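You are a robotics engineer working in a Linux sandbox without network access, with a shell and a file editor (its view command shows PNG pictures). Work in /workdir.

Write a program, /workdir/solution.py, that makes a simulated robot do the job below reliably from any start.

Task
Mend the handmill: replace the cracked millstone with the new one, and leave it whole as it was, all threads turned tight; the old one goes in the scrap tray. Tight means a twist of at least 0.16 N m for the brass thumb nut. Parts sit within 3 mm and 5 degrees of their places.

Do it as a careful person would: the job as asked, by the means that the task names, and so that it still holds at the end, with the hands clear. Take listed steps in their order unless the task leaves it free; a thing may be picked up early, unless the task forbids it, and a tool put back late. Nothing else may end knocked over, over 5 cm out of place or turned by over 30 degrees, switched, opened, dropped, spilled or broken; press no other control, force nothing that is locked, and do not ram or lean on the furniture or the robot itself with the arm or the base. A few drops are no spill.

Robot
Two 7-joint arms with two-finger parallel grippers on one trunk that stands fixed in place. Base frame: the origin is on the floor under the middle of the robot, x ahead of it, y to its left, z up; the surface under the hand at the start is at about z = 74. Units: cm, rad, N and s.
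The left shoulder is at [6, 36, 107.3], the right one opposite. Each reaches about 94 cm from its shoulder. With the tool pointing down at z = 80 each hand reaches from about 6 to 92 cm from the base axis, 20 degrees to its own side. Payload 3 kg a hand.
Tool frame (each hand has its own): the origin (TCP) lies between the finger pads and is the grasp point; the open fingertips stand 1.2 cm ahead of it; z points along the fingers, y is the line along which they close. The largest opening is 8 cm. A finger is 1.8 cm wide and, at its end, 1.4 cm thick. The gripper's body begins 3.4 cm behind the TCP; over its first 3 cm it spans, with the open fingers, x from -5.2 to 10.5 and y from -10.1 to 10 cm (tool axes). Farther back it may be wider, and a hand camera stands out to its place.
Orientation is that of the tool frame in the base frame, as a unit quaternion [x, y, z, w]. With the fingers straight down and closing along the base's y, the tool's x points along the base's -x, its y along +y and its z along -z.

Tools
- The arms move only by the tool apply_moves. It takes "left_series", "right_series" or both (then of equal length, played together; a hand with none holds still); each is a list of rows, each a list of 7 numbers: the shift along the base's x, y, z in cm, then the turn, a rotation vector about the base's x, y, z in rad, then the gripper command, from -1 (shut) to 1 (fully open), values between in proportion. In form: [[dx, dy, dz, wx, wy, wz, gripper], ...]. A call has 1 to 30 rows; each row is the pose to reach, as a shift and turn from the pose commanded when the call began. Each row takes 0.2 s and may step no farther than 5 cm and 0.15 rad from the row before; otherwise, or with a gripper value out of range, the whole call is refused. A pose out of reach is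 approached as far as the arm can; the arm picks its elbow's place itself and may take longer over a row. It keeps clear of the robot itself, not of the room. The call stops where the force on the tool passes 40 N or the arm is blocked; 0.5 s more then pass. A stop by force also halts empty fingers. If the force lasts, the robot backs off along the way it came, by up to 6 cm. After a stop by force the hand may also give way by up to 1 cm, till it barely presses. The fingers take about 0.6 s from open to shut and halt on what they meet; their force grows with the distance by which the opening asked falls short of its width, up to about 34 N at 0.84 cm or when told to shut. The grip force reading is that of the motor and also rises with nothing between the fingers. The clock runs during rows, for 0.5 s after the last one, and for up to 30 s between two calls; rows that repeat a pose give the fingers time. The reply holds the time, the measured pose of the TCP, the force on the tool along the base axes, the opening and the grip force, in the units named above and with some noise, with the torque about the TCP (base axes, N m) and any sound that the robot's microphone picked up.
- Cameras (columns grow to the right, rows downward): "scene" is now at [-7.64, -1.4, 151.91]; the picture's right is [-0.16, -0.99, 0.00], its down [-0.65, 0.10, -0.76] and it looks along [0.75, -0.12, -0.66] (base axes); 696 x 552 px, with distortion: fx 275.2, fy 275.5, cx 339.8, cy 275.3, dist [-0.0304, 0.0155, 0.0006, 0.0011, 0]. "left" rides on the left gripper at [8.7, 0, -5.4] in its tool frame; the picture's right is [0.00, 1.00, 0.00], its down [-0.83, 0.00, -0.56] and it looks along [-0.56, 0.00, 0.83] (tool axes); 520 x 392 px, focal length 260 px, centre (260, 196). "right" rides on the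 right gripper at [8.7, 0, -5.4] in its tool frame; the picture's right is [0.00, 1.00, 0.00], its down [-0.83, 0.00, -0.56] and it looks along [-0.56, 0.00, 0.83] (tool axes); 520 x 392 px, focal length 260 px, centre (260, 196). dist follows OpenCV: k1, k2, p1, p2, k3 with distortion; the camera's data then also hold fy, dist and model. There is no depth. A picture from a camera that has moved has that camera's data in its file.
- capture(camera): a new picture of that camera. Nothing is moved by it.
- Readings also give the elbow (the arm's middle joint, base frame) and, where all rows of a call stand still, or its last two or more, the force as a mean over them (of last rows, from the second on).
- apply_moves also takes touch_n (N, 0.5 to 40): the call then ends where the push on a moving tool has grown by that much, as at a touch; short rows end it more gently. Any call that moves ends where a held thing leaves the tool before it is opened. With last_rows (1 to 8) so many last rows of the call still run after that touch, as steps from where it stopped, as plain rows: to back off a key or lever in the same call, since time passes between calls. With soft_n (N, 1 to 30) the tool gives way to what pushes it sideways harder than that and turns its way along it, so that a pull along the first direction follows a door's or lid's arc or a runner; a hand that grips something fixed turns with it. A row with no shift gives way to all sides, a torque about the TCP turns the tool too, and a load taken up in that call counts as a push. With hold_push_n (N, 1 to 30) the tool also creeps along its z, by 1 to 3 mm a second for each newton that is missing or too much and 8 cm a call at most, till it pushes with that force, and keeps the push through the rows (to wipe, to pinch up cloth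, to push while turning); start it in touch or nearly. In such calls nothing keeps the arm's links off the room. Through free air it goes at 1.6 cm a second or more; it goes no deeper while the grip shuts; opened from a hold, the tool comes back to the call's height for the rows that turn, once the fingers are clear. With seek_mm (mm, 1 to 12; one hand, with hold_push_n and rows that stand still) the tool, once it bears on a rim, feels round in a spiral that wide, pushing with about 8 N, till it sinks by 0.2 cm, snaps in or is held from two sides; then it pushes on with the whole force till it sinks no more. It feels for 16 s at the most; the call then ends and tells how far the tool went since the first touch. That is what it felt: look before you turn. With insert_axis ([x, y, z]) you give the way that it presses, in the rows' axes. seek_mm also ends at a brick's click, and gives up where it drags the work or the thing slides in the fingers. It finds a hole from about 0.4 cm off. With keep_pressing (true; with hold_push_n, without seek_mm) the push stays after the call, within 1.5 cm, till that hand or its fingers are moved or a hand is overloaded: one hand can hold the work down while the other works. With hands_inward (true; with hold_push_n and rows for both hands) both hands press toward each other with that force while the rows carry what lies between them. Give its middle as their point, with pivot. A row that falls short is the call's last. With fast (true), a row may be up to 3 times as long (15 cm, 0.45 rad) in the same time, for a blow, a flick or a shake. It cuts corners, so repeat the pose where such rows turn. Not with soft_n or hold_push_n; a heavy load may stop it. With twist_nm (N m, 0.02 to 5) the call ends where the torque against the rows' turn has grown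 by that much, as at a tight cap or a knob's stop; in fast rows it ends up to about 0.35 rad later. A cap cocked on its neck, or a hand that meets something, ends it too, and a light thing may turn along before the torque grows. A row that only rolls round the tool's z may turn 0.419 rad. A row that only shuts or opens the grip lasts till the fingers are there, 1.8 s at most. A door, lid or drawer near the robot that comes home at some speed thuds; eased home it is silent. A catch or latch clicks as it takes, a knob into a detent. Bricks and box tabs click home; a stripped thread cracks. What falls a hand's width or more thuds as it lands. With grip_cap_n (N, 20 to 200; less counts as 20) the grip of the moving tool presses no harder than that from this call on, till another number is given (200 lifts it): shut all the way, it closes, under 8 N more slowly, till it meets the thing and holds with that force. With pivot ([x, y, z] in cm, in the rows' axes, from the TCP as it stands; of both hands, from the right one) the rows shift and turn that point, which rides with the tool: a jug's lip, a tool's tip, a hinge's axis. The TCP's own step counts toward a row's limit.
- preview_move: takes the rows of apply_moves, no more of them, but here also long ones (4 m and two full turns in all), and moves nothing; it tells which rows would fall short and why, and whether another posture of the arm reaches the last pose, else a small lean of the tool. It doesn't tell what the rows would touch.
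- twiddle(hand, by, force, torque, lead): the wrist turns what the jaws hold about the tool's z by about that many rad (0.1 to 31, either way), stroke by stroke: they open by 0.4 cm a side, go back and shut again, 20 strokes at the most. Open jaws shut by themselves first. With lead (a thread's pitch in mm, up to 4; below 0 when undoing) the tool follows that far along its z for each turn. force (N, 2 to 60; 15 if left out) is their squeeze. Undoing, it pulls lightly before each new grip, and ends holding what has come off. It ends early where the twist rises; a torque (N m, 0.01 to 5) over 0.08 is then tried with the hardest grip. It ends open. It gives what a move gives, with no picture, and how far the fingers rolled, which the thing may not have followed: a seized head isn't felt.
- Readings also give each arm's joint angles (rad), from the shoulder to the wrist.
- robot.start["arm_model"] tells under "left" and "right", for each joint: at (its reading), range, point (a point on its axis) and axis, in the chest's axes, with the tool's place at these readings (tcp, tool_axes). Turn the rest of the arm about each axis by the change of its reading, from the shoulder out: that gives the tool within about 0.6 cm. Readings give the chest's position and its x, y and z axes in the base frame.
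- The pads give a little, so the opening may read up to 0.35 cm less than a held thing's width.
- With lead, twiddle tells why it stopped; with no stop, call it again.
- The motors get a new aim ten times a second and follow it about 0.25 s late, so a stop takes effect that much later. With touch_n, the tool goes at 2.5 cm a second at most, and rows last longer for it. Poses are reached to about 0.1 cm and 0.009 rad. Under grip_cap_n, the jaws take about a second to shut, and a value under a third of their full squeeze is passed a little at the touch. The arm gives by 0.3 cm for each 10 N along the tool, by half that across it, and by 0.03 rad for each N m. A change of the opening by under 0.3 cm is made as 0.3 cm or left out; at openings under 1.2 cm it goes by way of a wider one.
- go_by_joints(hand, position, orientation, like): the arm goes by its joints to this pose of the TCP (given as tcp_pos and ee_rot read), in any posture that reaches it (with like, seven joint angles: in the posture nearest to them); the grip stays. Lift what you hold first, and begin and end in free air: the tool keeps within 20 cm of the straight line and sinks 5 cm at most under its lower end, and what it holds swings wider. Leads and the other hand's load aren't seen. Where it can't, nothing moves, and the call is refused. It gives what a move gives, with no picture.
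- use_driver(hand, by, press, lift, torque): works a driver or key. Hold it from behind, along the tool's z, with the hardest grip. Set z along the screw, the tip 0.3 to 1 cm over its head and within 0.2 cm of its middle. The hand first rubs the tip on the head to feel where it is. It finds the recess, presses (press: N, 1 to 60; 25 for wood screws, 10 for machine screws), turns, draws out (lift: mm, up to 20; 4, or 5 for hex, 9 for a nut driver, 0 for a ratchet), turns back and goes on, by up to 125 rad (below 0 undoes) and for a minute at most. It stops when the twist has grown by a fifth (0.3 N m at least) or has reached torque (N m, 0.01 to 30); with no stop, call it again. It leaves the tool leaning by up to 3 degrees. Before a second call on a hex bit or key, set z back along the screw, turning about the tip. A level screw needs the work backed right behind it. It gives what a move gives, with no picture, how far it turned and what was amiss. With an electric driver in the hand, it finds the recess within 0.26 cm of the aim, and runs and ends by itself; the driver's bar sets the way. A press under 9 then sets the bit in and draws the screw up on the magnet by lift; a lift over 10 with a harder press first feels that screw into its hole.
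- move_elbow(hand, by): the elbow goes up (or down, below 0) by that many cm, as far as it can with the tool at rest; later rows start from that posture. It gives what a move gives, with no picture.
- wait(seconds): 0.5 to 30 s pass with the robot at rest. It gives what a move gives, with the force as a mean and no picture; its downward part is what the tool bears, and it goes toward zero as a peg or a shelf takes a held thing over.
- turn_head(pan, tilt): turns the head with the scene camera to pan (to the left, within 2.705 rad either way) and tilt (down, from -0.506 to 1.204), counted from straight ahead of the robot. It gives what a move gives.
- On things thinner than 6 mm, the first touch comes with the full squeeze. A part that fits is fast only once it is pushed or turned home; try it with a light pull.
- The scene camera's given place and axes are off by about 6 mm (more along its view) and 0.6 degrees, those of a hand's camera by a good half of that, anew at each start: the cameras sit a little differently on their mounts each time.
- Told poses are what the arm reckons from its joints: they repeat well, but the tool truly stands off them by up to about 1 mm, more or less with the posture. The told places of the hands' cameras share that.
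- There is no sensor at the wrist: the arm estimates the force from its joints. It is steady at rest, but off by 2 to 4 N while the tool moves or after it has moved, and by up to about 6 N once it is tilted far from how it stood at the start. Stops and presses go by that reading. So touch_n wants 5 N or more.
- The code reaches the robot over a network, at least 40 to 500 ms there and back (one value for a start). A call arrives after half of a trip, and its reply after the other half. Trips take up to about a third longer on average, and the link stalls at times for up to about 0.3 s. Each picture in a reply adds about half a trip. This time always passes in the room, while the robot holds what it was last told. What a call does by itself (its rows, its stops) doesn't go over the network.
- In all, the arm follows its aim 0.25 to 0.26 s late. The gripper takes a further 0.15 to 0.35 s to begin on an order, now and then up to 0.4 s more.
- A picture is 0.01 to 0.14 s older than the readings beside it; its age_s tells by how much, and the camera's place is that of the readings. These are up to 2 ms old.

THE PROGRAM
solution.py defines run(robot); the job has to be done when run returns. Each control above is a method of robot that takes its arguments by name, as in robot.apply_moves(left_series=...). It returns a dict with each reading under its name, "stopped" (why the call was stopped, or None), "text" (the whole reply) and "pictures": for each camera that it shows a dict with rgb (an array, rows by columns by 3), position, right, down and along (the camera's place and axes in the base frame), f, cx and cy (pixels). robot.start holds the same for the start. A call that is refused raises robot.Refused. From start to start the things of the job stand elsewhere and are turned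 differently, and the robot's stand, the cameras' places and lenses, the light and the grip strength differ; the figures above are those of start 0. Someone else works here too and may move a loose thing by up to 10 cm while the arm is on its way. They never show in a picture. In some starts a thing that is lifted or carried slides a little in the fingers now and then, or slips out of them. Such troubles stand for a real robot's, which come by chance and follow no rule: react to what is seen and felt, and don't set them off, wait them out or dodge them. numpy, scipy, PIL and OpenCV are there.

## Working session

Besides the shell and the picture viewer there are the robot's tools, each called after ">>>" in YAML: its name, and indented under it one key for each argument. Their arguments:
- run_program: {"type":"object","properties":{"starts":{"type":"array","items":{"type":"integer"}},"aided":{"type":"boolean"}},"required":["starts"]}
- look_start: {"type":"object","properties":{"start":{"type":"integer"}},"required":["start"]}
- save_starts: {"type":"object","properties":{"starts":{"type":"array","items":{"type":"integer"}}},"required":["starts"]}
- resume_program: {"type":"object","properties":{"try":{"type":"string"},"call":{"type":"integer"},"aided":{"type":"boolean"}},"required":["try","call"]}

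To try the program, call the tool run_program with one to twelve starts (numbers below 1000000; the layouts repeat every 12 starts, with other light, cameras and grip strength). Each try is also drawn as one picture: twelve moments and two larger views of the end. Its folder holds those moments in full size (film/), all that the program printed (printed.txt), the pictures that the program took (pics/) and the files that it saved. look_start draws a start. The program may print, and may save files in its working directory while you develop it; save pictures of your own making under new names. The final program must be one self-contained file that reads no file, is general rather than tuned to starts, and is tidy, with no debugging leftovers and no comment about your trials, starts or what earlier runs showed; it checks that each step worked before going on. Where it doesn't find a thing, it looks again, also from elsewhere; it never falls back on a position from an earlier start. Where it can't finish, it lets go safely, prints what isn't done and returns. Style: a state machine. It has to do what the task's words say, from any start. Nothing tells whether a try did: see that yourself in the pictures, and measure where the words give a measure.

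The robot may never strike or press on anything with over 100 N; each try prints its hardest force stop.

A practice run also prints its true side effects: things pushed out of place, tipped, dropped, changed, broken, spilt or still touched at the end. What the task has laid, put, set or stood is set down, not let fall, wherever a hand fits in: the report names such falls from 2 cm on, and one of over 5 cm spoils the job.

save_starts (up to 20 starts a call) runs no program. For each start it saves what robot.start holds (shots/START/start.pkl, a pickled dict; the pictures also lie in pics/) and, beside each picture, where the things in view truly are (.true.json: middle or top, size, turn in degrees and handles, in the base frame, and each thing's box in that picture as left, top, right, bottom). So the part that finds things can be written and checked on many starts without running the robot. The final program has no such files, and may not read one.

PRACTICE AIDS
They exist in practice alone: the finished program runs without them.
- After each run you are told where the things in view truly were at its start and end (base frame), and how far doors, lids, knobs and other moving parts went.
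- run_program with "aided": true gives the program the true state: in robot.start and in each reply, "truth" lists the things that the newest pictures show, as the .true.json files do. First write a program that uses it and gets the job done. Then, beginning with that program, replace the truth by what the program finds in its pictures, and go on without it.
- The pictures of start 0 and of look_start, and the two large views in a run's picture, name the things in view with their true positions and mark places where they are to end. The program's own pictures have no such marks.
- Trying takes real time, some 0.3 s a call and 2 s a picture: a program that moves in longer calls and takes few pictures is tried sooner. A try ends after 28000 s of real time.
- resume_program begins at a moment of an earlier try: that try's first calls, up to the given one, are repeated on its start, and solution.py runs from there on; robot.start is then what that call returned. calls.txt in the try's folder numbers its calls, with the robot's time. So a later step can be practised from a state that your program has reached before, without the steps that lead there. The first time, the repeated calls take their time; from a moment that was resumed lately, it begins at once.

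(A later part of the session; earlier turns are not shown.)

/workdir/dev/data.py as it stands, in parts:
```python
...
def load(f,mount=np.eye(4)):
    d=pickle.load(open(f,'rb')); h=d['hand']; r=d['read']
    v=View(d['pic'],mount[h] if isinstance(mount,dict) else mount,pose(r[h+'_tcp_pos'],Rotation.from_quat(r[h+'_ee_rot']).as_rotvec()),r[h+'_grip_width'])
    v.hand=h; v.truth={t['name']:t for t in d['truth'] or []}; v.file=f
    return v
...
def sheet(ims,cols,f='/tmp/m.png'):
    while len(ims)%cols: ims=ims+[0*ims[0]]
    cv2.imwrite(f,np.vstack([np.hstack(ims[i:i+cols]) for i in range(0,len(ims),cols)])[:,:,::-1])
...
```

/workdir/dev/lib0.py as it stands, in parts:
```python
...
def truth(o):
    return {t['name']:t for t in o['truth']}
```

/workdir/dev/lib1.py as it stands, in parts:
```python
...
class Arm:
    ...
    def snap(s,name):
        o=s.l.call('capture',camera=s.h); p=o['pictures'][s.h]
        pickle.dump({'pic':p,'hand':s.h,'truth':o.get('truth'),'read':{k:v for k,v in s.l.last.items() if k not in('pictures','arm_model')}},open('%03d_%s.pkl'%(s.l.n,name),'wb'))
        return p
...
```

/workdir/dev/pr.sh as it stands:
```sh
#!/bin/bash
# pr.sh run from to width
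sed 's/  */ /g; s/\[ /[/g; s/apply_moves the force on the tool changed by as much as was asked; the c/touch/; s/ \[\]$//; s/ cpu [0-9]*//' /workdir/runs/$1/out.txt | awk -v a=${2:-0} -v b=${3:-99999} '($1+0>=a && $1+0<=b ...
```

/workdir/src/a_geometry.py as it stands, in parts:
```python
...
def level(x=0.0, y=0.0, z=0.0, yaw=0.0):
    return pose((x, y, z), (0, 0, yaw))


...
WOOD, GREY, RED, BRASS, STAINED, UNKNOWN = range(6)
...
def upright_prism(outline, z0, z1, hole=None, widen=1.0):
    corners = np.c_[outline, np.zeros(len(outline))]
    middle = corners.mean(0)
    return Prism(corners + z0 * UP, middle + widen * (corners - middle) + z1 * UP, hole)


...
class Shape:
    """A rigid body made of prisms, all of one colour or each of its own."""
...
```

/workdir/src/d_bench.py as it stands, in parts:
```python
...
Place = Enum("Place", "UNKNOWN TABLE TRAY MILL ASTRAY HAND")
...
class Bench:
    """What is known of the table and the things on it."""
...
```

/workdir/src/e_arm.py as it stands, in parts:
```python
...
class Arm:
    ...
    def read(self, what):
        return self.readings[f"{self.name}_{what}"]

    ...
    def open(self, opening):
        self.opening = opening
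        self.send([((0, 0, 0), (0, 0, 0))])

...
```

```bash
cd /workdir && dev/pr.sh 010_start0 | grep -v "fall short" | awk '{print substr($0,1,150)}' | head -230
```

```text
0 0 SURVEY
4 2 locate mill True sup 0.46 [73.01 -5.2 82. ] yaw 89.9 tilt 0.0
4 2 locate scrap tray True sup 0.54 [73.19 -29.64 75.27] yaw 96.1 tilt 0.0 | err(0) [-0.21 -0.34 -0.03] yaw 0.1 tt 0
4 2 locate new stone True sup 0.67 [84.1 13.84 76.2 ] yaw 75.5 tilt 0.0 | err(0) [0.2 0.04 -0. ] yaw -1.5 tt 0
4 2 CALIBRATE
10 17 mill [73.13 -4.95 74.03] sup 0.54 [-0.04 -0.01 0.62] [-0.04 -0.16 0.3 ]
18 38 mill [72.98 -4.95 74.04] sup 0.59 [0.52 0.14 0.2 ] [0.13 -0.2 -0.03]
18 38 DECIDE
19 38 plan thumb nut TABLE ('right', 'pick', array([72.98, -4.95, 90.24, 0. , -0. , 0. , 0.79]), 'put', array([74. , -48. , 75.39, 0. , -0. , 0. , 0.7
19 38 APPROACH
23 48 mill [72.98 -4.94 74.03] sup 0.58
23 48 confirm thumb nut True MILL sup 0.80 ag 0.91 [72.98 -4.94 89.73] yaw -1.3 tilt 0.0 | err(0) [-0.02 0.06 0.03] yaw -0.0 tt 0
23 48 GRIP
26 53 mill [73. -4.98 74.01] sup 0.57
26 53 confirm thumb nut True MILL sup 0.81 ag 0.92 [73. -4.98 89.71] yaw -0.0 tilt 0.0 | err(0) [-0. 0.02 0.01] yaw 0.0 tt 0
28 57 UNSCREW
56 118 stop apply_moves stopped in row 4 (right hand): the force on the tool changed [72.97 -5.01 90.74] F [-1.0, -0.3, 1.7]
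61 130 stop apply_moves stopped in row 4 (right hand): the force on the tool changed [72.98 -5.02 90.86] F [-0.3, 0.6, 0.7]
67 142 LIFT
69 144 held [-0.04 0.09 1.37] w 3.13 sup 0.66 [72.93 -4.91 92.24] yaw 171.1 tilt 0.4 | err(0) [-0.07 0.09 -0.06] yaw -0.0 tt 0
69 144 CARRY
73 158 SET_DOWN
74 158 held [0.01 -0.04 1.3 ] w 3.13 sup 0.71 [73.97 -47.88 78.5 ] yaw 0.1 tilt 0.1 | err(0) [-0.03 0.02 -0. ] yaw 0.0 tt 0
76 163 stop apply_moves stopped in row 8 (right hand): the force on the tool changed [74.02 -48.04 75.31] F [0.4, 0.2, 0.5]
76 163 RELEASE
80 170 confirm thumb nut True TABLE sup 0.88 ag 0.96 [73.99 -48.02 74.9 ] yaw -1.6 tilt 0.0 | err(0) [-0.01 0.08 0.1 ] yaw -0.0 tt 0
80 170 DECIDE
81 170 plan hopper TABLE ('right', 'pick', array([73. , -4.98, 88.21, 0. , 0. , -0. , 1.17]), 'put', array([66. , 14. , 79.44, 0. , -0. , 0. , 1.17]),
81 170 APPROACH
84 179 mill [72.98 -4.94 74.02] sup 0.59
84 179 confirm hopper True MILL sup 0.72 ag 1.00 [72.98 -4.94 85.82] yaw -89.9 tilt 0.0 | err(0) [-0.02 0.06 0.02] yaw 0.1 tt 0
84 179 GRIP
87 184 mill [72.97 -4.93 74.02] sup 0.52
87 184 confirm hopper True MILL sup 0.65 ag 1.00 [72.97 -4.93 85.82] yaw -89.8 tilt 0.0 | err(0) [-0.03 0.07 0.02] yaw 0.2 tt 0
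90 188 LIFT
92 192 held [0. 0.02 5.24] w 1.8 sup 0.59 [72.9 -4.95 94.55] yaw -90.1 tilt 0.0 | err(0) [-0. 0.05 0.05] yaw -0.1 tt 0
92 192 CARRY
95 204 SET_DOWN
96 204 held [0.01 0.01 5.21] w 1.8 sup 0.63 [66.01 13.97 80.48] yaw -90.0 tilt 0.2 | err(0) [0.01 0.07 -0.02] yaw -0.0 tt 0
98 209 stop apply_moves stopped in row 8 (right hand): the force on the tool changed [66.01 14.02 79.25] F [0.7, 2.1, 0.2]
98 209 RELEASE
101 214 confirm hopper False UNKNOWN sup 0.08 ag 1.00 [66. 14.02 77.04] yaw -90.6 tilt 0.0 | err(0) [-0. 0.12 -6.76] yaw 0.4 tt 0
101 214 DECIDE
101 214 FIND
108 230 locate hopper False sup 0.11 [51.53 17.56 74.96] yaw -76.3 tilt 47.7 | err(0) [-0.37 49.56 -36.14] yaw 81.7 tt 0
117 259 locate hopper False sup 0.18 [72.95 -4.89 85.38] yaw -70.4 tilt 6.6 | err(0) [6.55 20.91 -10.22] yaw -87.4 tt 34
125 282 locate hopper False sup 0.14 [92.74 7.92 79.91] yaw -37.7 tilt 15.4 | err(0) [40.74 40.02 -31.09] yaw -59.7 tt 0
133 304 locate hopper False sup 0.24 [101.07 11.8 77.41] yaw -164.6 tilt 167.6 | err(0) [34.57 17.6 -18.19] yaw -18.6 tt 34
140 325 locate hopper False sup 0.28 [85.44 -20.58 76.87] yaw -116.6 tilt 173.9 | err(0) [18.04 29.02 -18.63] yaw 68.4 tt 34
148 347 locate hopper False sup 0.17 [92.78 8.75 78.7 ] yaw -46.2 tilt 85.5 | err(0) [40.88 40.75 -32.2 ] yaw -68.2 tt 0
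155 365 locate hopper False sup 0.24 [72.73 -6.04 84.85] yaw -139.9 tilt 7.0 | err(0) [20.83 25.96 -25.95] yaw 18.1 tt 0
163 387 locate hopper False sup 0.12 [80.92 11.46 81.96] yaw -78.8 tilt 128.3 | err(0) [14.02 16.76 -18.54] yaw 67.2 tt 35
164 398 heard: thud
171 411 locate hopper True sup 0.46 [83.41 26.88 76.93] yaw -179.2 tilt 63.7 | err(0) [0.21 0.08 -0.07] yaw -23.2 tt 63
178 431 locate hopper True sup 0.39 [83.32 26.9 76.95] yaw -85.2 tilt 63.8 | err(0) [0.12 0.1 -0.05] yaw 70.8 tt 63
178 431 DECIDE
183 431 plan hopper TABLE ('left', 'pick', array([84.79, 25.47, 79.01, 0.17, -0.27, 0. , -3.65]), 'put', array([61.7 , 19.05, 79.76, 1.2 , -0.38, 0. ,
183 431 APPROACH
186 442 confirm hopper True ASTRAY sup 0.66 ag 0.94 [83.33 26.91 76.95] yaw -92.7 tilt 63.6 | err(0) [0.13 0.11 -0.05] yaw 63.3 tt 63
186 442 GRIP
189 449 confirm hopper True ASTRAY sup 0.60 ag 0.78 [83.32 26.91 76.92] yaw -92.8 tilt 63.3 | err(0) [0.12 0.11 -0.08] yaw 63.2 tt 63
192 454 LIFT
194 456 held [-0.37 -1.03 5.79] w 1.71 sup 0.78 [83.31 26.96 79.37] yaw -92.1 tilt 63.2 | err(0) [0.11 0.06 -0.13] yaw 63.9 tt 63
194 456 CARRY
197 464 SET_DOWN
198 464 held [-0.48 -0.96 5.82] w 1.71 sup 0.76 [62.13 19.93 80.55] yaw 4.3 tilt 0.4 | err(0) [0.13 0.03 -0.05] yaw 85.3 tt 0
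200 469 stop apply_moves stopped in row 7 (left hand): the force on the tool changed [61.61 19.03 79.73] F [-1.1, 0.2, -0.5]
200 469 RELEASE
203 474 confirm hopper True TABLE sup 0.62 ag 0.96 [61.96 20.01 77.01] yaw -4.5 tilt 0.0 | err(0) [0.06 0.11 0.01] yaw 76.5 tt 0
203 474 DECIDE
205 474 plan crank TABLE ('right', 'pick', array([72.95, -12.93, 87.42, -0. , -0. , 0. , 3.14]), 'put', array([80.95, -41.99, 80.24, 0. , -0. , 0. , 1
205 474 APPROACH
211 491 mill [73.02 -4.91 74.01] sup 0.56
211 491 confirm crank True MILL sup 0.65 ag 0.66 [73.01 -7.86 84.96] yaw -90.1 tilt 0.0 | err(0) [0.01 0.14 0.06] yaw -0.1 tt 0
211 491 GRIP
214 496 mill [72.99 -4.92 74.03] sup 0.53
214 496 confirm crank True MILL sup 0.66 ag 0.59 [72.98 -7.87 84.98] yaw -90.2 tilt 0.0 | err(0) [-0.02 0.13 0.08] yaw -0.2 tt 0
215 499 LIFT
217 504 held [8.09 0.06 6.27] w 2.0 sup 0.68 [72.9 -7.78 95.05] yaw -90.5 tilt 0.5 | err(0) [0. 0.12 0.05] yaw -0.5 tt 0
217 504 CARRY
220 516 SET_DOWN
221 516 held [7.99 0.03 6.27] w 2.0 sup 0.63 [85.95 -41.93 81.22] yaw 180.0 tilt 0.4 | err(0) [0.05 0.07 0.02] yaw -0.0 tt 0
223 521 stop apply_moves stopped in row 8 (right hand): the force on the tool changed [81. -42.07 80.27] F [0.1, 0.1, 0.1]
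223 521 RELEASE
226 526 confirm crank True TABLE sup 0.72 ag 0.79 [86.05 -42.08 77.82] yaw -179.8 tilt 0.0 | err(0) [0.05 0.02 0.12] yaw 0.2 tt 0
226 526 DECIDE
227 526 plan cracked stone TRAY ('right', 'pick', array([72.37, -4.92, 82.98, -0. , -0.63, 0. , 3.14]), 'put', array([72.71, -29.25, 78.35, -0.39, -0.
227 526 APPROACH
232 539 mill [72.97 -4.91 74.03] sup 0.61
232 539 confirm cracked stone True MILL sup 0.85 ag 1.00 [72.97 -4.91 81.23] yaw -90.3 tilt 0.0 | err(0) [-0.03 0.09 0.03] yaw -0.3 tt 0
232 539 GRIP
235 544 mill [72.96 -4.91 74.02] sup 0.50
235 544 confirm cracked stone True MILL sup 0.76 ag 0.98 [72.96 -4.91 81.22] yaw -90.1 tilt 0.0 | err(0) [-0.04 0.09 0.02] yaw -0.1 tt 0
236 547 LIFT
239 554 held [0.08 -0.61 4.01] w 4.61 sup 0.67 [73.01 -4.88 93.48] yaw -90.3 tilt 0.2 | err(0) [0.01 0.02 -0.02] yaw -0.3 tt 0
239 554 CARRY
242 565 SET_DOWN
243 565 held [0.04 -0.56 3.98] w 4.61 sup 0.69 [73.18 -29.63 80.09] yaw -128.9 tilt 0.4 | err(0) [-0.02 0.07 -0.01] yaw 0.1 tt 1
243 565 confirm scrap tray True TABLE sup 0.56 ag 0.99 [73.41 -29.26 75.21] yaw 96.2 tilt 0.0 | err(0) [0.01 0.04 -0.09] yaw 0.2 tt 0
245 570 stop apply_moves stopped in row 8 (right hand): the force on the tool changed [72.74 -29.34 78.42] F [-1.6, 1.2, -5.2]
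245 570 RELEASE
248 575 confirm cracked stone True TRAY sup 0.81 ag 1.00 [73.24 -29.7 76.64] yaw -128.7 tilt 0.0 | err(0) [-0.06 0. 0.04] yaw 0.3 tt 0
248 575 DECIDE
252 575 plan new stone MILL None
261 575 plan new stone TABLE ('left', 'pick', array([83.78, 13.92, 78.1 , -0.08, -0.3 , 0. , -0.25]), 'put', array([70.08, 14.31, 78.14, -0.3 , 0.08, 
261 575 APPROACH
266 592 confirm new stone True TABLE sup 0.66 ag 1.00 [83.99 13.94 76.09] yaw 76.6 tilt 0.0 | err(0) [0.09 0.14 -0.11] yaw -0.4 tt 0
266 592 GRIP
269 598 confirm new stone True TABLE sup 0.52 ag 0.99 [84.01 13.94 76.07] yaw 76.5 tilt 0.0 | err(0) [0.11 0.14 -0.13] yaw -0.5 tt 0
273 603 LIFT
275 606 held [-0.1 0.38 4.16] w 4.61 sup 0.39 [84.1 14.05 78.56] yaw 76.4 tilt 0.3 | err(0) [0.2 0.05 -0.14] yaw -0.6 tt 0
275 606 CARRY
278 616 SET_DOWN
279 616 held [-0.06 0.28 4.14] w 4.61 sup 0.35 [70.02 14.11 79.71] yaw -14.9 tilt 0.1 | err(0) [0.12 0.01 -0.09] yaw 0.1 tt 0
281 622 stop apply_moves stopped in row 8 (left hand): the force on the tool changed [70.02 14.28 78.03] F [-2.3, -1.5, -4.5]
281 622 RELEASE
284 627 confirm new stone True TABLE sup 0.61 ag 1.00 [70.06 14.05 76.13] yaw -14.2 tilt 0.0 | err(0) [0.06 0.05 -0.07] yaw -0.2 tt 0
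284 627 DECIDE
285 627 plan new stone MILL ('left', 'pick', array([69.91, 13.46, 77.88, 0.61, -0.15, 0. , -1.82]), 'put', array([72.35, -4.9 , 82.96, -0. , -0.63, 0.
285 627 APPROACH
288 632 confirm new stone True TABLE sup 0.73 ag 1.00 [70.06 14.05 76.11] yaw -14.1 tilt 0.0 | err(0) [0.06 0.05 -0.09] yaw -0.1 tt 0
288 632 GRIP
291 638 confirm new stone True TABLE sup 0.63 ag 1.00 [70.07 14.05 76.09] yaw -14.0 tilt 0.0 | err(0) [0.07 0.05 -0.11] yaw -0.0 tt 0
292 640 LIFT
294 643 held [-0.07 -0.65 3.94] w 4.61 sup 0.64 [70.15 14.09 78.58] yaw -14.2 tilt 0.2 | err(0) [0.05 0.09 -0.12] yaw -0.2 tt 0
294 643 CARRY
297 655 FIT
298 655 held [-0.02 -0.6 3.94] w 4.61 sup 0.67 [72.88 -4.85 93.58] yaw -90.0 tilt 0.5 | err(0) [0.08 0.05 -0.12] yaw -0.0 tt 0
298 655 mill [73. -4.91 74.01] sup 0.53
307 664 held [0.02 -0.63 3.92] w 4.61 sup 0.68 [72.99 -4.84 92.93] yaw -90.1 tilt 0.2 | err(0) [0.09 0.06 -0.07] yaw -0.1 tt 0
307 664 mill [73.02 -4.92 74. ] sup 0.46
311 670 stop apply_moves stopped in row 11 (left hand): the force on the tool changed [72.37 -4.91 92.15] F [-2.3, -0.3, -4.2]
313 672 held [0.03 -0.64 3.96] w 4.61 sup 0.67 [73. -4.84 92.87] yaw -90.2 tilt 0.3 | err(0) [0.1 0.06 -0.13] yaw -0.2 tt 0
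313 672 mill [73.02 -4.93 73.99] sup 0.45
317 679 stop apply_moves stopped in row 11 (left hand): the force on the tool changed [72.38 -4.92 92.08] F [1.1, -3.2, -6.0]
319 681 held [0.01 -0.65 4.03] w 4.61 sup 0.66 [72.97 -4.84 92.99] yaw -90.4 tilt 0.6 | err(0) [0.07 0.06 -0.11] yaw -0.4 tt 0
319 681 mill [73.01 -4.92 73.99] sup 0.47
329 700 stop apply_moves stopped in row 19 (left hand): the force on the tool changed [72.38 -5.01 83.3 ] F [-1.8, 1.3, -6.4]
329 700 RELEASE
332 704 mill [73.1 -4.95 73.92] sup 0.48
332 704 confirm new stone True MILL sup 0.63 ag 1.00 [73.1 -4.95 81.12] yaw -89.8 tilt 0.0 | err(0) [0.1 0.15 -0.08] yaw 0.2 tt 0
332 704 DECIDE
333 704 plan crank MILL ('right', 'pick', array([81. , -42.1 , 80.27, 0. , 0. , -0. , 1.57]), 'put', array([73.12, -12.95, 87.32, -0. , 0. , 0. , 3.14
333 704 APPROACH
339 719 confirm crank True TABLE sup 0.74 ag 0.78 [86.04 -42.1 77.84] yaw -179.8 tilt 0.0 | err(0) [0.04 0. 0.14] yaw 0.2 tt 0
339 719 GRIP
342 724 confirm crank True TABLE sup 0.74 ag 0.86 [86.03 -42.09 77.82] yaw -179.7 tilt 0.0 | err(0) [0.03 0.01 0.12] yaw 0.3 tt 0
344 728 LIFT
346 730 held [7.97 -0.03 6.25] w 2.0 sup 0.66 [86.08 -42.07 80.28] yaw -179.8 tilt 0.5 | err(0) [-0.02 0.03 -0.02] yaw 0.2 tt 0
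346 730 CARRY
349 742 FIT
350 742 held [8.08 0.01 6.26] w 2.0 sup 0.65 [73.13 -7.78 94.94] yaw -90.2 tilt 0.1 | err(0) [-0.07 0.12 0.04] yaw -0.2 tt 0
350 742 mill [73.01 -4.93 73.95] sup 0.44
357 752 held [8.06 0.03 6.27] w 2.0 sup 0.65 [73. -7.85 87.81] yaw -89.8 tilt 0.2 | err(0) [0. 0.05 0.01] yaw -0.8 tt 0
357 752 mill [72.99 -4.93 73.98] sup 0.45
358 754 stop apply_moves stopped in row 6 (right hand): the force on the tool changed [73.06 -13.02 89.37] F [-0.1, -1.0, 0.4]
360 756 held [8.08 0.02 6.26] w 2.0 sup 0.70 [73. -7.87 87.84] yaw -89.7 tilt 0.5 | err(0) [-0.1 0.13 0.04] yaw -0.7 tt 0
360 756 mill [72.99 -4.93 74.01] sup 0.48
363 762 stop apply_moves stopped in row 12 (right hand): the force on the tool change [72.97 -12.98 87.43] F [0.3, -0.9, 0.3]
363 762 RELEASE
366 767 mill [72.97 -4.9 74.02] sup 0.48
366 767 confirm crank True MILL sup 0.65 ag 0.77 [73. -7.85 84.97] yaw -89.4 tilt 0.0 | err(0) [-0. 0.05 0.07] yaw -0.4 tt 0
366 767 DECIDE
374 767 plan hopper MILL ('right', 'pick', array([61.96, 20.01, 79.41, 0. , 0. , -0. , 2.28]), 'put', array([72.97, -4.9 , 88.22, 0. , -0. , 0. , 0.78
374 767 APPROACH
378 777 confirm hopper True TABLE sup 0.72 ag 1.00 [61.87 19.98 77.06] yaw -0.9 tilt 0.0 | err(0) [-0.03 0.08 0.06] yaw 80.1 tt 0
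378 777 GRIP
381 782 confirm hopper True TABLE sup 0.68 ag 0.98 [61.84 20. 77.02] yaw 7.2 tilt 0.0 | err(0) [-0.06 0.1 0.02] yaw 88.2 tt 0
383 786 LIFT
385 788 held [0.01 -0.12 5.47] w 1.76 sup 0.63 [61.9 20.06 79.47] yaw 7.7 tilt 0.6 | err(0) [-0. 0.06 -0.03] yaw 88.7 tt 1
385 788 CARRY
388 798 stop apply_moves stopped in row 4 (right hand): the held thing left the tool; [64.68 13.6 96.86] F [0.7, 0.1, 1.8]
388 798 heard: thud
388 798 !! Trouble('a part slipped from the fingers')
388 798 RECOVER
390 801 DECIDE
390 801 FIND
398 816 locate hopper True sup 0.37 [68.21 10.14 76.92] yaw -28.2 tilt 63.2 | err(0) [0.11 0.04 -0.08] yaw -88.2 tt 63
398 816 DECIDE
401 816 plan hopper TABLE ('left', 'pick', array([69.45, 8.39, 78. , 0.41, 0.24, -0. , -0.91]), 'put', array([66. , 14. , 79.44, -0.49, -0.4 , 0. , -0
401 816 APPROACH
405 834 confirm hopper True ASTRAY sup 0.51 ag 0.82 [68.16 10.18 76.98] yaw -34.2 tilt 63.6 | err(0) [0.06 0.08 -0.02] yaw 85.8 tt 63
405 834 GRIP
408 840 confirm hopper True ASTRAY sup 0.38 ag 0.78 [68.16 10.18 76.94] yaw -39.2 tilt 63.8 | err(0) [0.06 0.08 -0.06] yaw 80.8 tt 63
410 843 LIFT
412 845 held [-0.19 -0. 5.44] w 1.78 sup 0.39 [68.29 10.21 79.29] yaw -38.7 tilt 63.6 | err(0) [0.09 0.01 -0.21] yaw 82.3 tt 63
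412 845 CARRY
414 850 SET_DOWN
415 850 held [-0.17 -0.05 5.42] w 1.78 sup 0.48 [65.89 14.01 80.6 ] yaw -28.1 tilt 0.5 | err(0) [0.19 -0.09 -0.1 ] yaw 61.9 tt 1
417 855 stop apply_moves stopped in row 7 (left hand): the force on the tool changed [65.84 14.08 79.34] F [-3.6, -0.1, 1.9]
417 855 RELEASE
420 860 confirm hopper True TABLE sup 0.58 ag 0.88 [65.93 14.14 76.96] yaw -30.2 tilt 0.0 | err(0) [0.13 0.04 -0.04] yaw 59.8 tt 0
420 860 DECIDE
427 860 plan hopper MILL ('left', 'pick', array([65.93, 14.14, 79.36, -0. , -0. , 0. , -0.53]), 'put', array([72.97, -4.9 , 88.22, -0. , 0. , 0. , -1.
427 860 APPROACH
430 867 confirm hopper True TABLE sup 0.59 ag 1.00 [65.92 14.17 76.96] yaw -18.9 tilt 0.0 | err(0) [0.12 0.07 -0.04] yaw 71.1 tt 0
430 867 GRIP
433 872 confirm hopper True TABLE sup 0.53 ag 0.94 [65.93 14.19 76.95] yaw -18.2 tilt 0.0 | err(0) [0.13 0.09 -0.05] yaw 71.8 tt 1
436 877 LIFT
438 879 held [-0.03 -0.1 5.32] w 1.8 sup 0.54 [65.99 14.23 79.45] yaw -18.2 tilt 0.3 | err(0) [0.09 0.13 -0.05] yaw 70.8 tt 0
438 879 CARRY
439 882 stop apply_moves stopped in row 9 (left hand): the held thing left the tool; [65.96 14.14 86.19] F [-3.9, 0.1, 0.7]
439 882 !! Trouble('a part slipped from the fingers')
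439 882 RECOVER
441 888 DECIDE
441 888 FIND
448 898 locate hopper False sup 0.16 [73.28 -4.38 85.56] yaw -49.1 tilt 9.8 | err(0) [7.28 -18.38 8.56] yaw 45.9 tt 63
457 924 locate hopper False sup 0.26 [66.15 16.01 76.79] yaw -94.7 tilt 14.5 | err(0) [0.15 2.01 -0.21] yaw 0.3 tt 63
465 946 locate hopper False sup 0.13 [66.18 15.17 77.54] yaw -21.3 tilt 102.0 | err(0) [0.18 1.17 0.54] yaw 73.7 tt 63
473 970 locate hopper True sup 0.49 [66.07 14.16 76.95] yaw 22.8 tilt 63.5 | err(0) [0.07 0.16 -0.05] yaw -62.2 tt 63
481 994 locate hopper False sup 0.16 [66.26 14.79 77.04] yaw -97.7 tilt 43.4 | err(0) [0.26 0.79 0.04] yaw -2.7 tt 63
489 1018 locate hopper False sup 0.39 [92.77 -8.56 78.88] yaw -41.6 tilt 48.9 | err(0) [26.77 -22.56 1.88] yaw 53.4 tt 63
497 1040 locate hopper True sup 0.37 [67.86 15.72 77.83] yaw -22.6 tilt 88.3 | err(0) [1.86 1.72 0.83] yaw 72.4 tt 63
504 1059 locate hopper True sup 0.47 [66.12 14.07 76.95] yaw -90.3 tilt 63.6 | err(0) [0.12 0.07 -0.05] yaw 4.7 tt 63
504 1059 DECIDE
512 1059 plan hopper TABLE ('left', 'pick', array([65.94, 16.22, 78.02, -0.16, -0.08, 0. , -1.53]), 'put', array([66. , 14. , 79.44, 0.94, -0.01, 0. ,
512 1059 APPROACH
515 1076 confirm hopper True ASTRAY sup 0.79 ag 1.00 [66.12 14.09 76.97] yaw -89.7 tilt 63.4 | err(0) [0.12 0.09 -0.03] yaw 5.3 tt 63
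515 1076 GRIP
518 1082 confirm hopper True ASTRAY sup 0.82 ag 0.95 [66.12 14.1 76.96] yaw -89.6 tilt 63.6 | err(0) [0.12 0.1 -0.04] yaw 5.4 tt 63
522 1087 LIFT
524 1089 held [0.03 -0.07 5.44] w 1.73 sup 0.82 [66.17 14.07 79.42] yaw -89.5 tilt 63.9 | err(0) [0.07 0.07 -0.08] yaw 4.5 tt 63
524 1089 CARRY
526 1094 SET_DOWN
527 1094 held [-0.02 -0.11 5.54] w 1.73 sup 0.76 [66.06 13.95 80.48] yaw -90.4 tilt 0.3 | err(0) [0.06 0.05 -0.02] yaw -0.4 tt 0
529 1099 stop apply_moves stopped in row 8 (left hand): the force on the tool changed [65.9 14.05 79.5 ] F [-0.5, -0.7, 0.7]
529 1099 RELEASE
532 1104 confirm hopper True TABLE sup 0.72 ag 0.97 [65.99 14.07 77. ] yaw -90.2 tilt 0.0 | err(0) [0.09 0.07 0. ] yaw -0.2 tt 0
532 1104 DECIDE
539 1104 plan hopper MILL ('left', 'pick', array([65.99, 14.07, 79.4 , -0. , -0. , 0. , -1.18]), 'put', array([72.97, -4.9 , 88.22, -0. , -0. , 0. , -
```

```bash
cd /workdir && dev/pr.sh 010_start0 539 | grep -v "fall short" | awk '{print substr($0,1,130)}' | grep -v " mill \[" | head -90; cat dev/events.py | head -30; ls runs/010_start0 | grep -v pkl
```

```text
0 0 SURVEY
539 1104 plan hopper MILL ('left', 'pick', array([65.99, 14.07, 79.4 , -0. , -0. , 0. , -1.18]), 'put', array([72.97, -4.9 , 88.22
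539 1104 APPROACH
542 1112 confirm hopper True TABLE sup 0.73 ag 1.00 [66. 14.06 76.97] yaw -90.5 tilt 0.0 | err(0) [0.1 0.06 -0.03] yaw -0.5 tt 0
542 1112 GRIP
545 1117 confirm hopper True TABLE sup 0.58 ag 0.96 [66.03 14.06 76.92] yaw -90.5 tilt 0.0 | err(0) [0.13 0.06 -0.08] yaw -0.5 tt 
550 1124 LIFT
552 1126 held [0.09 -0.07 5.09] w 1.8 sup 0.57 [66. 14.16 79.45] yaw -91.4 tilt 0.6 | err(0) [0.1 0.06 -0.05] yaw -0.4 tt 0
552 1126 CARRY
555 1137 FIT
556 1137 held [0.06 -0.07 5.13] w 1.8 sup 0.56 [73.04 -4.91 94.33] yaw -90.4 tilt 0.3 | err(0) [0.04 0.09 -0.07] yaw -1.4 tt 0
559 1141 held [0.08 -0.08 5.12] w 1.78 sup 0.55 [73.05 -4.95 91.3 ] yaw -90.5 tilt 0.2 | err(0) [0.05 0.05 -0.1 ] yaw -1.5 tt 0
560 1147 RELEASE
563 1152 confirm hopper False UNKNOWN sup 0.11 ag 0.96 [73.08 -4.95 85.71] yaw -90.4 tilt 0.0 | err(0) [0.08 0.05 -5.69] yaw -1.4 
563 1152 DECIDE
563 1152 FIND
570 1166 locate hopper True sup 0.58 [72.19 -3.58 86.62] yaw -85.0 tilt 32.9 | err(0) [-0.01 0.02 0.02] yaw 4.0 tt 33
570 1166 DECIDE
572 1166 plan hopper TABLE ('right', 'pick', array([71.4 , -2.54, 88.63, -0.46, -0.35, 0. , 2.05]), 'put', array([66. , 14. , 79.4
572 1166 APPROACH
575 1185 confirm hopper True ASTRAY sup 0.75 ag 1.00 [72.19 -3.55 86.61] yaw -85.2 tilt 32.9 | err(0) [-0.01 0.05 0.01] yaw 3.8 tt
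575 1185 GRIP
578 1190 confirm hopper True ASTRAY sup 0.65 ag 1.00 [72.17 -3.53 86.6 ] yaw -85.2 tilt 33.0 | err(0) [-0.03 0.07 -0. ] yaw 3.8 tt
581 1194 LIFT
583 1199 held [-0.01 0.01 5.42] w 1.76 sup 0.55 [72.13 -3.55 94.67] yaw -84.7 tilt 33.3 | err(0) [-0.07 0.05 0.07] yaw 4.3 tt 33
583 1199 CARRY
586 1209 SET_DOWN
587 1209 held [-0. 0.01 5.42] w 1.76 sup 0.70 [65.99 14. 80.61] yaw -85.2 tilt 0.5 | err(0) [-0.01 0. 0.01] yaw -0.2 tt 1
589 1214 stop apply_moves stopped in row 7 (right hand): the force on the tool changed [65.98 14.01 79.44] F [0.7, 0.5, 0.2]
589 1214 RELEASE
592 1220 confirm hopper True TABLE sup 0.81 ag 1.00 [66.01 13.99 77.04] yaw -85.1 tilt 0.0 | err(0) [0.01 0.09 0.04] yaw -0.1 tt 0
592 1220 DECIDE
593 1220 plan hopper MILL ('right', 'pick', array([66.01, 13.99, 79.44, 0. , -0. , 0. , 1.26]), 'put', array([73.08, -4.95, 88.11,
593 1220 APPROACH
596 1224 confirm hopper True TABLE sup 0.76 ag 1.00 [66.02 13.98 77.05] yaw -85.0 tilt 0.0 | err(0) [0.02 0.08 0.05] yaw -0.0 tt 0
596 1224 GRIP
599 1229 confirm hopper True TABLE sup 0.70 ag 0.97 [66. 14.02 77.01] yaw -84.5 tilt 0.0 | err(0) [0. 0.02 0.01] yaw 0.5 tt 0
603 1235 LIFT
605 1237 held [-0.02 0.05 5.43] w 1.78 sup 0.63 [66.04 13.98 79.52] yaw -82.4 tilt 0.2 | err(0) [-0.06 0.08 0.02] yaw -0.4 tt 0
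605 1237 CARRY
608 1248 FIT
609 1248 held [-0.09 -0.02 5.39] w 1.78 sup 0.63 [73.07 -4.94 94.21] yaw -89.9 tilt 0.2 | err(0) [-0.03 0.06 0.01] yaw 0.1 tt 0
617 1257 held [0.02 0.04 5.35] w 1.78 sup 0.62 [72.87 -4.74 91.33] yaw -89.8 tilt 0.5 | err(0) [-0.03 0.06 0.03] yaw 0.2 tt 1
626 1271 stop apply_moves stopped in row 21 (right hand): the force on the tool change [73.08 -4.93 88.22] F [-0.8, -0.6, 1.3]
626 1271 RELEASE
629 1276 confirm hopper True MILL sup 0.71 ag 1.00 [72.98 -4.92 85.81] yaw -90.2 tilt 0.0 | err(0) [-0.02 0.08 0.01] yaw -0.2 tt 0
629 1276 DECIDE
630 1276 plan thumb nut MILL ('right', 'pick', array([73.99, -48.02, 75.4 , 0. , -0. , 0. , 0.76]), 'put', array([72.98, -4.92, 90
630 1276 APPROACH
633 1281 confirm thumb nut True TABLE sup 0.86 ag 0.96 [73.99 -48.03 74.92] yaw -1.0 tilt 0.0 | err(0) [-0.01 0.07 0.12] yaw 0.0 t
633 1281 GRIP
637 1289 confirm thumb nut True TABLE sup 0.82 ag 1.00 [73.99 -48.03 74.86] yaw 0.1 tilt 0.0 | err(0) [-0.01 0.07 0.06] yaw 0.0 tt
640 1293 LIFT
642 1295 held [-0.01 -0.09 1.36] w 3.13 sup 0.74 [73.98 -47.92 77.39] yaw 0.2 tilt 0.4 | err(0) [-0.02 0.08 -0.01] yaw 0.0 tt 0
642 1295 CARRY
646 1311 FIT
648 1313 held [-0.05 0.02 1.34] w 3.13 sup 0.64 [72.94 -4.95 92.14] yaw 170.4 tilt 0.2 | err(0) [-0.06 0.15 -0.06] yaw -0.0 tt 0
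655 1320 held [-0.06 0.06 1.36] w 3.13 sup 0.65 [72.9 -4.88 91.52] yaw 170.6 tilt 0.7 | err(0) [0. 0.12 0.02] yaw 0.0 tt 0
664 1333 stop apply_moves stopped in row 13 (right hand): the force on the tool change [73.01 -4.95 91. ] F [-0.9, 1.4, 1.2]
667 1339 stop apply_moves stopped in row 5 (right hand): the force on the tool changed [72.97 -4.95 90.84] F [-0.2, 1.1, -1.0]
667 1339 SCREW
705 1411 TIGHTEN
706 1441 stop twiddle the twist at the wrist rose to the torque asked for [73. -4.99 90.16] F [0.8, 1.0, 0.3] ['fingers rolled: 6.
706 1441 RELEASE
709 1446 confirm thumb nut True MILL sup 0.83 ag 0.95 [72.98 -4.96 89.71] yaw 171.0 tilt 0.0 | err(0) [-0.02 0.04 0.01] yaw 0.0 tt
709 1446 DECIDE
709 1446 INSPECT
711 1449 confirm scrap tray True TABLE sup 0.53 ag 0.97 [73.42 -29.26 75.19] yaw 96.2 tilt 0.0 | err(0) [0.02 0.04 -0.11] yaw 0.2 
711 1449 confirm cracked stone True TRAY sup 0.79 ag 1.00 [73.23 -29.69 76.64] yaw -128.8 tilt 0.0 | err(0) [-0.07 0.01 0.04] yaw 
713 1452 confirm new stone True MILL sup 0.46 ag 1.00 [72.99 -4.96 81.21] yaw -89.1 tilt 0.0 | err(0) [-0.01 0.04 0.01] yaw -0.1 t
713 1452 confirm crank True MILL sup 0.57 ag 0.82 [73.02 -7.91 84.96] yaw -89.5 tilt 0.0 | err(0) [0.02 -0.01 0.06] yaw -0.5 tt 0
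713 1452 confirm hopper True MILL sup 0.74 ag 0.98 [72.99 -4.97 85.81] yaw -90.3 tilt 0.0 | err(0) [-0.01 0.03 0.01] yaw -0.3 tt 0
713 1452 confirm thumb nut True MILL sup 0.84 ag 0.95 [72.99 -4.97 89.71] yaw 171.3 tilt 0.0 | err(0) [-0.01 0.03 0.01] yaw 0.0 tt
import sys,pickle,numpy as np
from scipy.spatial.transform import Rotation as Rot
np.set_printoptions(suppress=True,precision=1)
def wrap(a): return (a+180)%360-180
for D in sys.argv[1:]:
    print('==',D)
    L=pickle.load(open(D+'/log.pkl','rb')); prev={}
    for n,name,k,o in L:
        if 'left_tcp_pos' not in o: continue
        st=o.get('stopped')
        if st and 'as much as was asked' not in st and 'torque asked' not in st: print(' ',n,'STOP',st[:90])
        for l in o['text'].split('\n'):
            if l.startswith('heard'): print(' ',n,l)
        for t in o.get('truth') or []:
            if 'centre' not in t: continue
            c=np.array(t['centre']); held=None
            for h in('left','right'):
                p=np.array(o[h+'_tcp_pos']); R=Rot.from_quat(o[h+'_ee_rot'])
                lim={'brass':(1.5,3.1),'tin':(4.5,1.8),'woode':(7.5,2.0),'new':(3.5,4.6),'crack':(3.5,4.6)}.get(t['name'].split()[0][:5])
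                if lim and np.linalg.norm(c-p)<lim[0] and abs(o[h+'_grip_width']-lim[1])<0.15 and o[h+'_gripper_force']>10:
                    y=R.apply([0,1,0]); yaw=np.degrees(np.arctan2(-y[0],y[1]))
                    held=(h,Rot.from_euler('z',-yaw,degrees=True).apply(c-p),wrap(t['yaw']-yaw))
            q=prev.get(t['name']); prev[t['name']]=(n,t,held)
            if not q: continue
            nm=t['name'].split()[-1] if 'stone' not in t['name'] else t['name'].split()[0]
            if held and q[2]:
                d=held[1]-q[2][1]; dy=wrap(held[2]-q[2][2]); dt=t['tilt']-q[1]['tilt']
                if np.linalg.norm(d)>0.2 or abs(dy)>2.5 or abs(dt)>1: print(' ',n,nm,'slid',d,'yaw %.0f'%dy,'tilt',t['tilt'],'from',q[1]['centre'],'to',t['centre'])
            elif not held and not q[2] or q[2]:
                if np.linalg.norm(c-q[1]['centre'])>0.5 or abs(t['tilt']-q[1]['tilt'])>3: print(' ',q[0],n,nm,'MOVED' if not q[2] else 'LEFT',q[1]['centre'],q[1]['yaw'],'->',t['centre'],t['yaw'],'tilt',t['tilt'],'L',np.array(o['left_tcp_pos']).round(),'R',np.array(o['right_tcp_pos']).round())
calls.txt
film
film.png
out.txt
pics
printed.txt
solution.py
```

```bash
cd /workdir && dev/pr.sh 010_start7 245 | grep -v "fall short" | awk '{print substr($0,1,130)}' | grep -v " mill \[" | head -70
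```

```text
0 0 SURVEY
246 339 plan crank MILL ('right', 'pick', array([78.91, -39.99, 80.2 , -0.22, -0.22, 0. , -0.78]), 'put', array([77.93, -2.94, 87.
246 339 APPROACH
252 355 confirm crank True TABLE sup 0.66 ag 0.81 [83.96 -39.96 77.78] yaw -179.9 tilt 0.0 | err(0) [-0.14 -0.06 0.08] yaw -0.9 tt
252 355 GRIP
255 359 confirm crank True TABLE sup 0.68 ag 0.80 [83.95 -39.96 77.8 ] yaw -179.8 tilt 0.0 | err(0) [-0.15 -0.06 0.1 ] yaw -0.8 tt
256 361 LIFT
258 362 held [8.01 -0.01 6.29] w 1.97 sup 0.66 [84. -39.94 80.23] yaw -179.8 tilt 0.5 | err(0) [-0.1 -0.04 -0.07] yaw 0.2 tt 0
258 362 CARRY
261 374 FIT
262 374 held [8.16 -0.03 6.28] w 1.97 sup 0.68 [78.04 2.3 95.1 ] yaw -90.7 tilt 0.2 | err(0) [-0.06 0. -0. ] yaw 0.3 tt 0
267 380 held [8.12 0. 6.25] w 1.97 sup 0.63 [77.87 1.93 87.82] yaw -90.9 tilt 0.1 | err(0) [-0.03 0.03 0.02] yaw 0.1 tt 0
276 390 stop apply_moves stopped in row 12 (right hand): the force on the tool change [77.82 -3.12 87.44] F [0.8, -1.0, 0.8]
276 390 RELEASE
279 395 confirm crank True MILL sup 0.67 ag 0.82 [77.87 2.01 84.89] yaw -90.5 tilt 0.0 | err(0) [-0.03 -0.09 -0.01] yaw -0.5 tt 0
279 395 DECIDE
279 395 plan thumb nut TABLE None
280 395 plan hopper MILL ('left', 'pick', array([80. , 40.02, 79.35, -0. , -0. , 0. , -0.77]), 'put', array([77.89, 4.96, 88.14, -
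280 395 APPROACH
284 405 confirm hopper True TABLE sup 0.74 ag 1.00 [80.01 40.02 76.95] yaw -89.4 tilt 0.0 | err(0) [0.01 0.12 -0.05] yaw -0.4 tt 0
284 405 GRIP
287 409 confirm hopper True TABLE sup 0.63 ag 0.98 [80.02 40.02 76.97] yaw -89.0 tilt 0.0 | err(0) [0.02 0.12 -0.03] yaw -0.0 tt 0
290 412 LIFT
292 414 held [0.01 -0.05 5.2 ] w 1.77 sup 0.57 [80.01 40.05 79.58] yaw -89.2 tilt 0.3 | err(0) [0.01 0.05 -0.02] yaw -0.2 tt 0
292 414 CARRY
295 426 FIT
296 426 held [-0.01 -0.06 5.24] w 1.77 sup 0.52 [77.93 5.03 94.22] yaw -90.1 tilt 0.3 | err(0) [0.03 0.13 -0.08] yaw -0.1 tt 0
298 428 held [0.04 -0.09 5.21] w 1.77 sup 0.54 [78.01 5.1 91.26] yaw -89.9 tilt 0.2 | err(0) [0.01 0.1 -0.04] yaw -0.9 tt 1
299 434 stop apply_moves stopped in row 21 (left hand): the force on the tool changed [77.88 4.98 87.97] F [-1.2, -2.7, 1.1]
299 434 RELEASE
302 438 confirm hopper False UNKNOWN sup 0.18 ag 0.98 [77.97 5.06 85.73] yaw -89.8 tilt 0.0 | err(0) [-0.03 0.16 -6.07] yaw -0.8 t
302 438 DECIDE
302 438 FIND
313 454 locate hopper True sup 0.63 [77.04 6.71 89.16] yaw -114.2 tilt 49.6 | err(0) [0.04 0.11 -0.14] yaw 10.8 tt 50
313 454 DECIDE
323 454 plan hopper TABLE ('left', 'pick', array([76.06, 8.26, 90.72, -0.73, -0.46, 0. , -2.78]), 'put', array([78. , 28. , 79.35,
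323 454 APPROACH
326 468 confirm hopper True ASTRAY sup 0.71 ag 1.00 [77.04 6.71 89.17] yaw -114.2 tilt 49.6 | err(0) [0.04 0.11 -0.13] yaw 10.8 tt
326 468 GRIP
328 472 stop apply_moves stopped in row 9 (left hand): the force on the tool changed [76.11 8.35 93.45] F [-0.9, -1.4, 0.3]
328 472 !! Trouble('the hand met something on its way to the hopper')
328 472 RECOVER
330 474 DECIDE
330 474 FIND
338 488 locate hopper False sup 0.67 [77.02 6.72 89.18] yaw -114.1 tilt 49.8 | err(0) [0.02 0.12 -0.12] yaw 10.9 tt 50
347 513 locate hopper False sup 0.19 [93.99 -18.62 76.81] yaw 163.6 tilt 31.3 | err(0) [16.99 -25.22 -12.49] yaw -71.4 tt 50
355 533 locate hopper False sup 0.24 [77.56 6.34 86.14] yaw -140.9 tilt 15.1 | err(0) [0.56 -0.26 -3.16] yaw -15.9 tt 50
366 558 locate hopper False sup 0.63 [77.03 6.7 89.19] yaw -114.5 tilt 49.8 | err(0) [0.03 0.1 -0.11] yaw 10.5 tt 50
374 583 locate hopper False sup 0.17 [95.01 -19.52 75.74] yaw -135.2 tilt 7.0 | err(0) [18.01 -26.12 -13.56] yaw -10.2 tt 50
382 602 locate hopper False sup 0.13 [96.99 24.1 79.37] yaw 8.6 tilt 142.7 | err(0) [19.99 17.5 -9.93] yaw -46.4 tt 50
394 631 locate hopper False sup 0.17 [94.8 -18.81 75.39] yaw -53.1 tilt 41.9 | err(0) [17.8 -25.41 -13.91] yaw 71.9 tt 50
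402 652 locate hopper False sup 0.21 [77.23 6.63 88.4 ] yaw -123.5 tilt 145.8 | err(0) [0.23 0.03 -0.9 ] yaw 1.5 tt 50
412 679 locate hopper False sup 0.18 [77.48 4.62 84.81] yaw -102.0 tilt 8.2 | err(0) [0.48 -1.98 -4.49] yaw 23.0 tt 50
422 707 locate hopper False sup 0.18 [77.99 4.5 84.78] yaw -42.7 tilt 9.9 | err(0) [0.99 -2.1 -4.52] yaw 82.3 tt 50
```

```bash
cd /workdir && cat dev/data.py && ls runs/010_start0/*find* | tr '\n' ' ' | sed 's/runs.010_start0.//g'; nproc; cat runs/010_start0/printed.txt
```

```text
import glob,pickle,time,sys
import numpy as np
np.set_printoptions(suppress=True,precision=2,linewidth=200)
for f in sorted(glob.glob('/workdir/src/[a-z]_*.py')): exec(open(f).read())
NAMES={'brass thumb nut':'NUT','tin handmill hopper':'HOPPER','wooden handmill crank':'CRANK','cracked millstone':'STONE','new millstone':'STONE','scrap tray':'TRAY'}
def truepose(t):
    sh=globals()[NAMES[t['name']]]
    return sh,level(*t['centre'],np.radians(t['yaw']))@pose(-sh.middle)
def load(f,mount=np.eye(4)):
    d=pickle.load(open(f,'rb')); h=d['hand']; r=d['read']
    v=View(d['pic'],mount[h] if isinstance(mount,dict) else mount,pose(r[h+'_tcp_pos'],Rotation.from_quat(r[h+'_ee_rot']).as_rotvec()),r[h+'_grip_width'])
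    v.hand=h; v.truth={t['name']:t for t in d['truth'] or []}; v.file=f
    return v
def overlay(v,things,scale=2,crop=None,gamma=0.7):
    im=cv2.resize((255*(v.rgb/255.)**gamma).astype(np.uint8),None,fx=scale,fy=scale,interpolation=cv2.INTER_CUBIC)
    for i,(s,T) in enumerate(things):
        _,px,_=v.outline(s,T,things[:i]+things[i+1:])
        for p in (px+0.5)*scale-0.5: cv2.circle(im,(int(round(p[0]*8)),int(round(p[1]*8))),6,[(0,255,0),(0,255,255),(255,0,255),(255,255,0),(0,0,255)][i%5],-1,cv2.LINE_AA,3)
    if crop: im=im[int(crop[1]*scale):int(crop[3]*scale),int(crop[0]*scale):int(crop[2]*scale)]
    return im
def sheet(ims,cols,f='/tmp/m.png'):
    while len(ims)%cols: ims=ims+[0*ims[0]]
    cv2.imwrite(f,np.vstack([np.hstack(ims[i:i+cols]) for i in range(0,len(ims),cols)])[:,:,::-1])
def whole(M): return [(FRAME,M),(STONE,M@level(0,0,5)),(CRANK,M@level(0,0,7.2)),(HOPPER,M@level(0,0,8.8)),(NUT,M@level(0,0,14.9))]
RUNS=['007_start7','008_start0','008_start1','008_start2','008_start4','008_start5']
SEAT={'STONE':5,'CRANK':7.2,'HOPPER':8.8,'NUT':14.87}
def dataset(runs=RUNS,tags=None):
    cams=pickle.load(open('/workdir/dev/dims.pkl','rb'))[1]
    for r in runs:
        log=pickle.load(open(f'/workdir/runs/{r}/log.pkl','rb'))
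        c=[t for t in log[0][3]['truth'] if 'nut' in t['name']][0]['centre']; M=level(c[0],c[1],74,-np.pi/2)
        mount={h:pose(cams[r,h][:3],cams[r,h][3:6]) for h in('left','right')}
        for f in sorted(glob.glob(f'/workdir/runs/{r}/[0-9]*.pkl')):
            tag=f.split('_')[-1][:-4]
            if tags and tag not in tags: continue
            v=load(f,mount); v.tag=tag; v.run=r; v.M=M; v.things={'frame':(FRAME,M)}; v.name=r[-6:]+'/'+f.split('/')[-1][:-4]
            for n,t in v.truth.items():
                if n in NAMES: v.things[n]=truepose(t)
            yield v
104_find.pkl 106_find.pkl 108_find.pkl 113_find.pkl 115_find.pkl 117_find.pkl 121_find.pkl 123_find.pkl 125_find.pkl 129_find.pkl 131_find.pkl 133_find.pkl 136_find.pkl 138_find.pkl 140_find.pkl 144_find.pkl 146_find.pkl 148_find.pkl 151_find.pkl 153_find.pkl 155_find.pkl 159_find.pkl 161_find.pkl 163_find.pkl 167_find.pkl 169_find.pkl 171_find.pkl 174_find.pkl 176_find.pkl 178_find.pkl 394_find.pkl 396_find.pkl 398_find.pkl 444_find.pkl 446_find.pkl 448_find.pkl 453_find.pkl 455_find.pkl 457_find.pkl 461_find.pkl 463_find.pkl 465_find.pkl 469_find.pkl 471_find.pkl 473_find.pkl 477_find.pkl 479_find.pkl 481_find.pkl 485_find.pkl 487_find.pkl 489_find.pkl 493_find.pkl 495_find.pkl 497_find.pkl 500_find.pkl 502_find.pkl 504_find.pkl 566_find.pkl 568_find.pkl 570_find.pkl 2
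The mill is whole and tight with the new stone in it; the cracked one is in the scrap tray.
```

```bash
cd /workdir && cat >> dev/data.py <<'EOF'
def snapbench(d):
    b=Bench()
    for t in b.things: t.pose,p,t.first_yaw=d['things'][t.name][:3]; t.place=Place[p]
    b.z,b.top=d['z'],d['top']
    if b.top is not None: b.table=Shape(WOOD,upright_prism(d['table'],-4,0))
    b.clutter=[(Shape(UNKNOWN,upright_prism(c,0,28)),level(z=b.z)) for c in d['clutter']]
    return b
def loadn(run,*ns):
    vs=[]
    for n in ns:
        f=glob.glob(f'/workdir/runs/{run}/{n:03d}_*.pkl')[0]; snap=pickle.load(open(f,'rb'))['snap']
        vs.append(load(f,snap['mounts']))
    return snapbench(snap),vs
PAL=np.uint8([(200,170,120),(128,128,255),(255,0,0),(255,255,0),(100,50,0),(0,0,0)])
EOF
cat > /tmp/t.py <<'EOF'
exec(open('/workdir/dev/data.py').read())
b,vs=loadn('010_start0',444,446,448)
sheet([v.rgb for v in vs]+[PAL[v.colours] for v in vs],3)
print(vs[0].truth['tin handmill hopper'])
EOF
python3 /tmp/t.py
```

```text
{'name': 'tin handmill hopper', 'centre': [66.0, 14.0, 77.0], 'size': [8.4, 8.4, 6.0], 'yaw': 85.0, 'tilt': 63, 'foot_top_z': [71.7, 82.4]}
```

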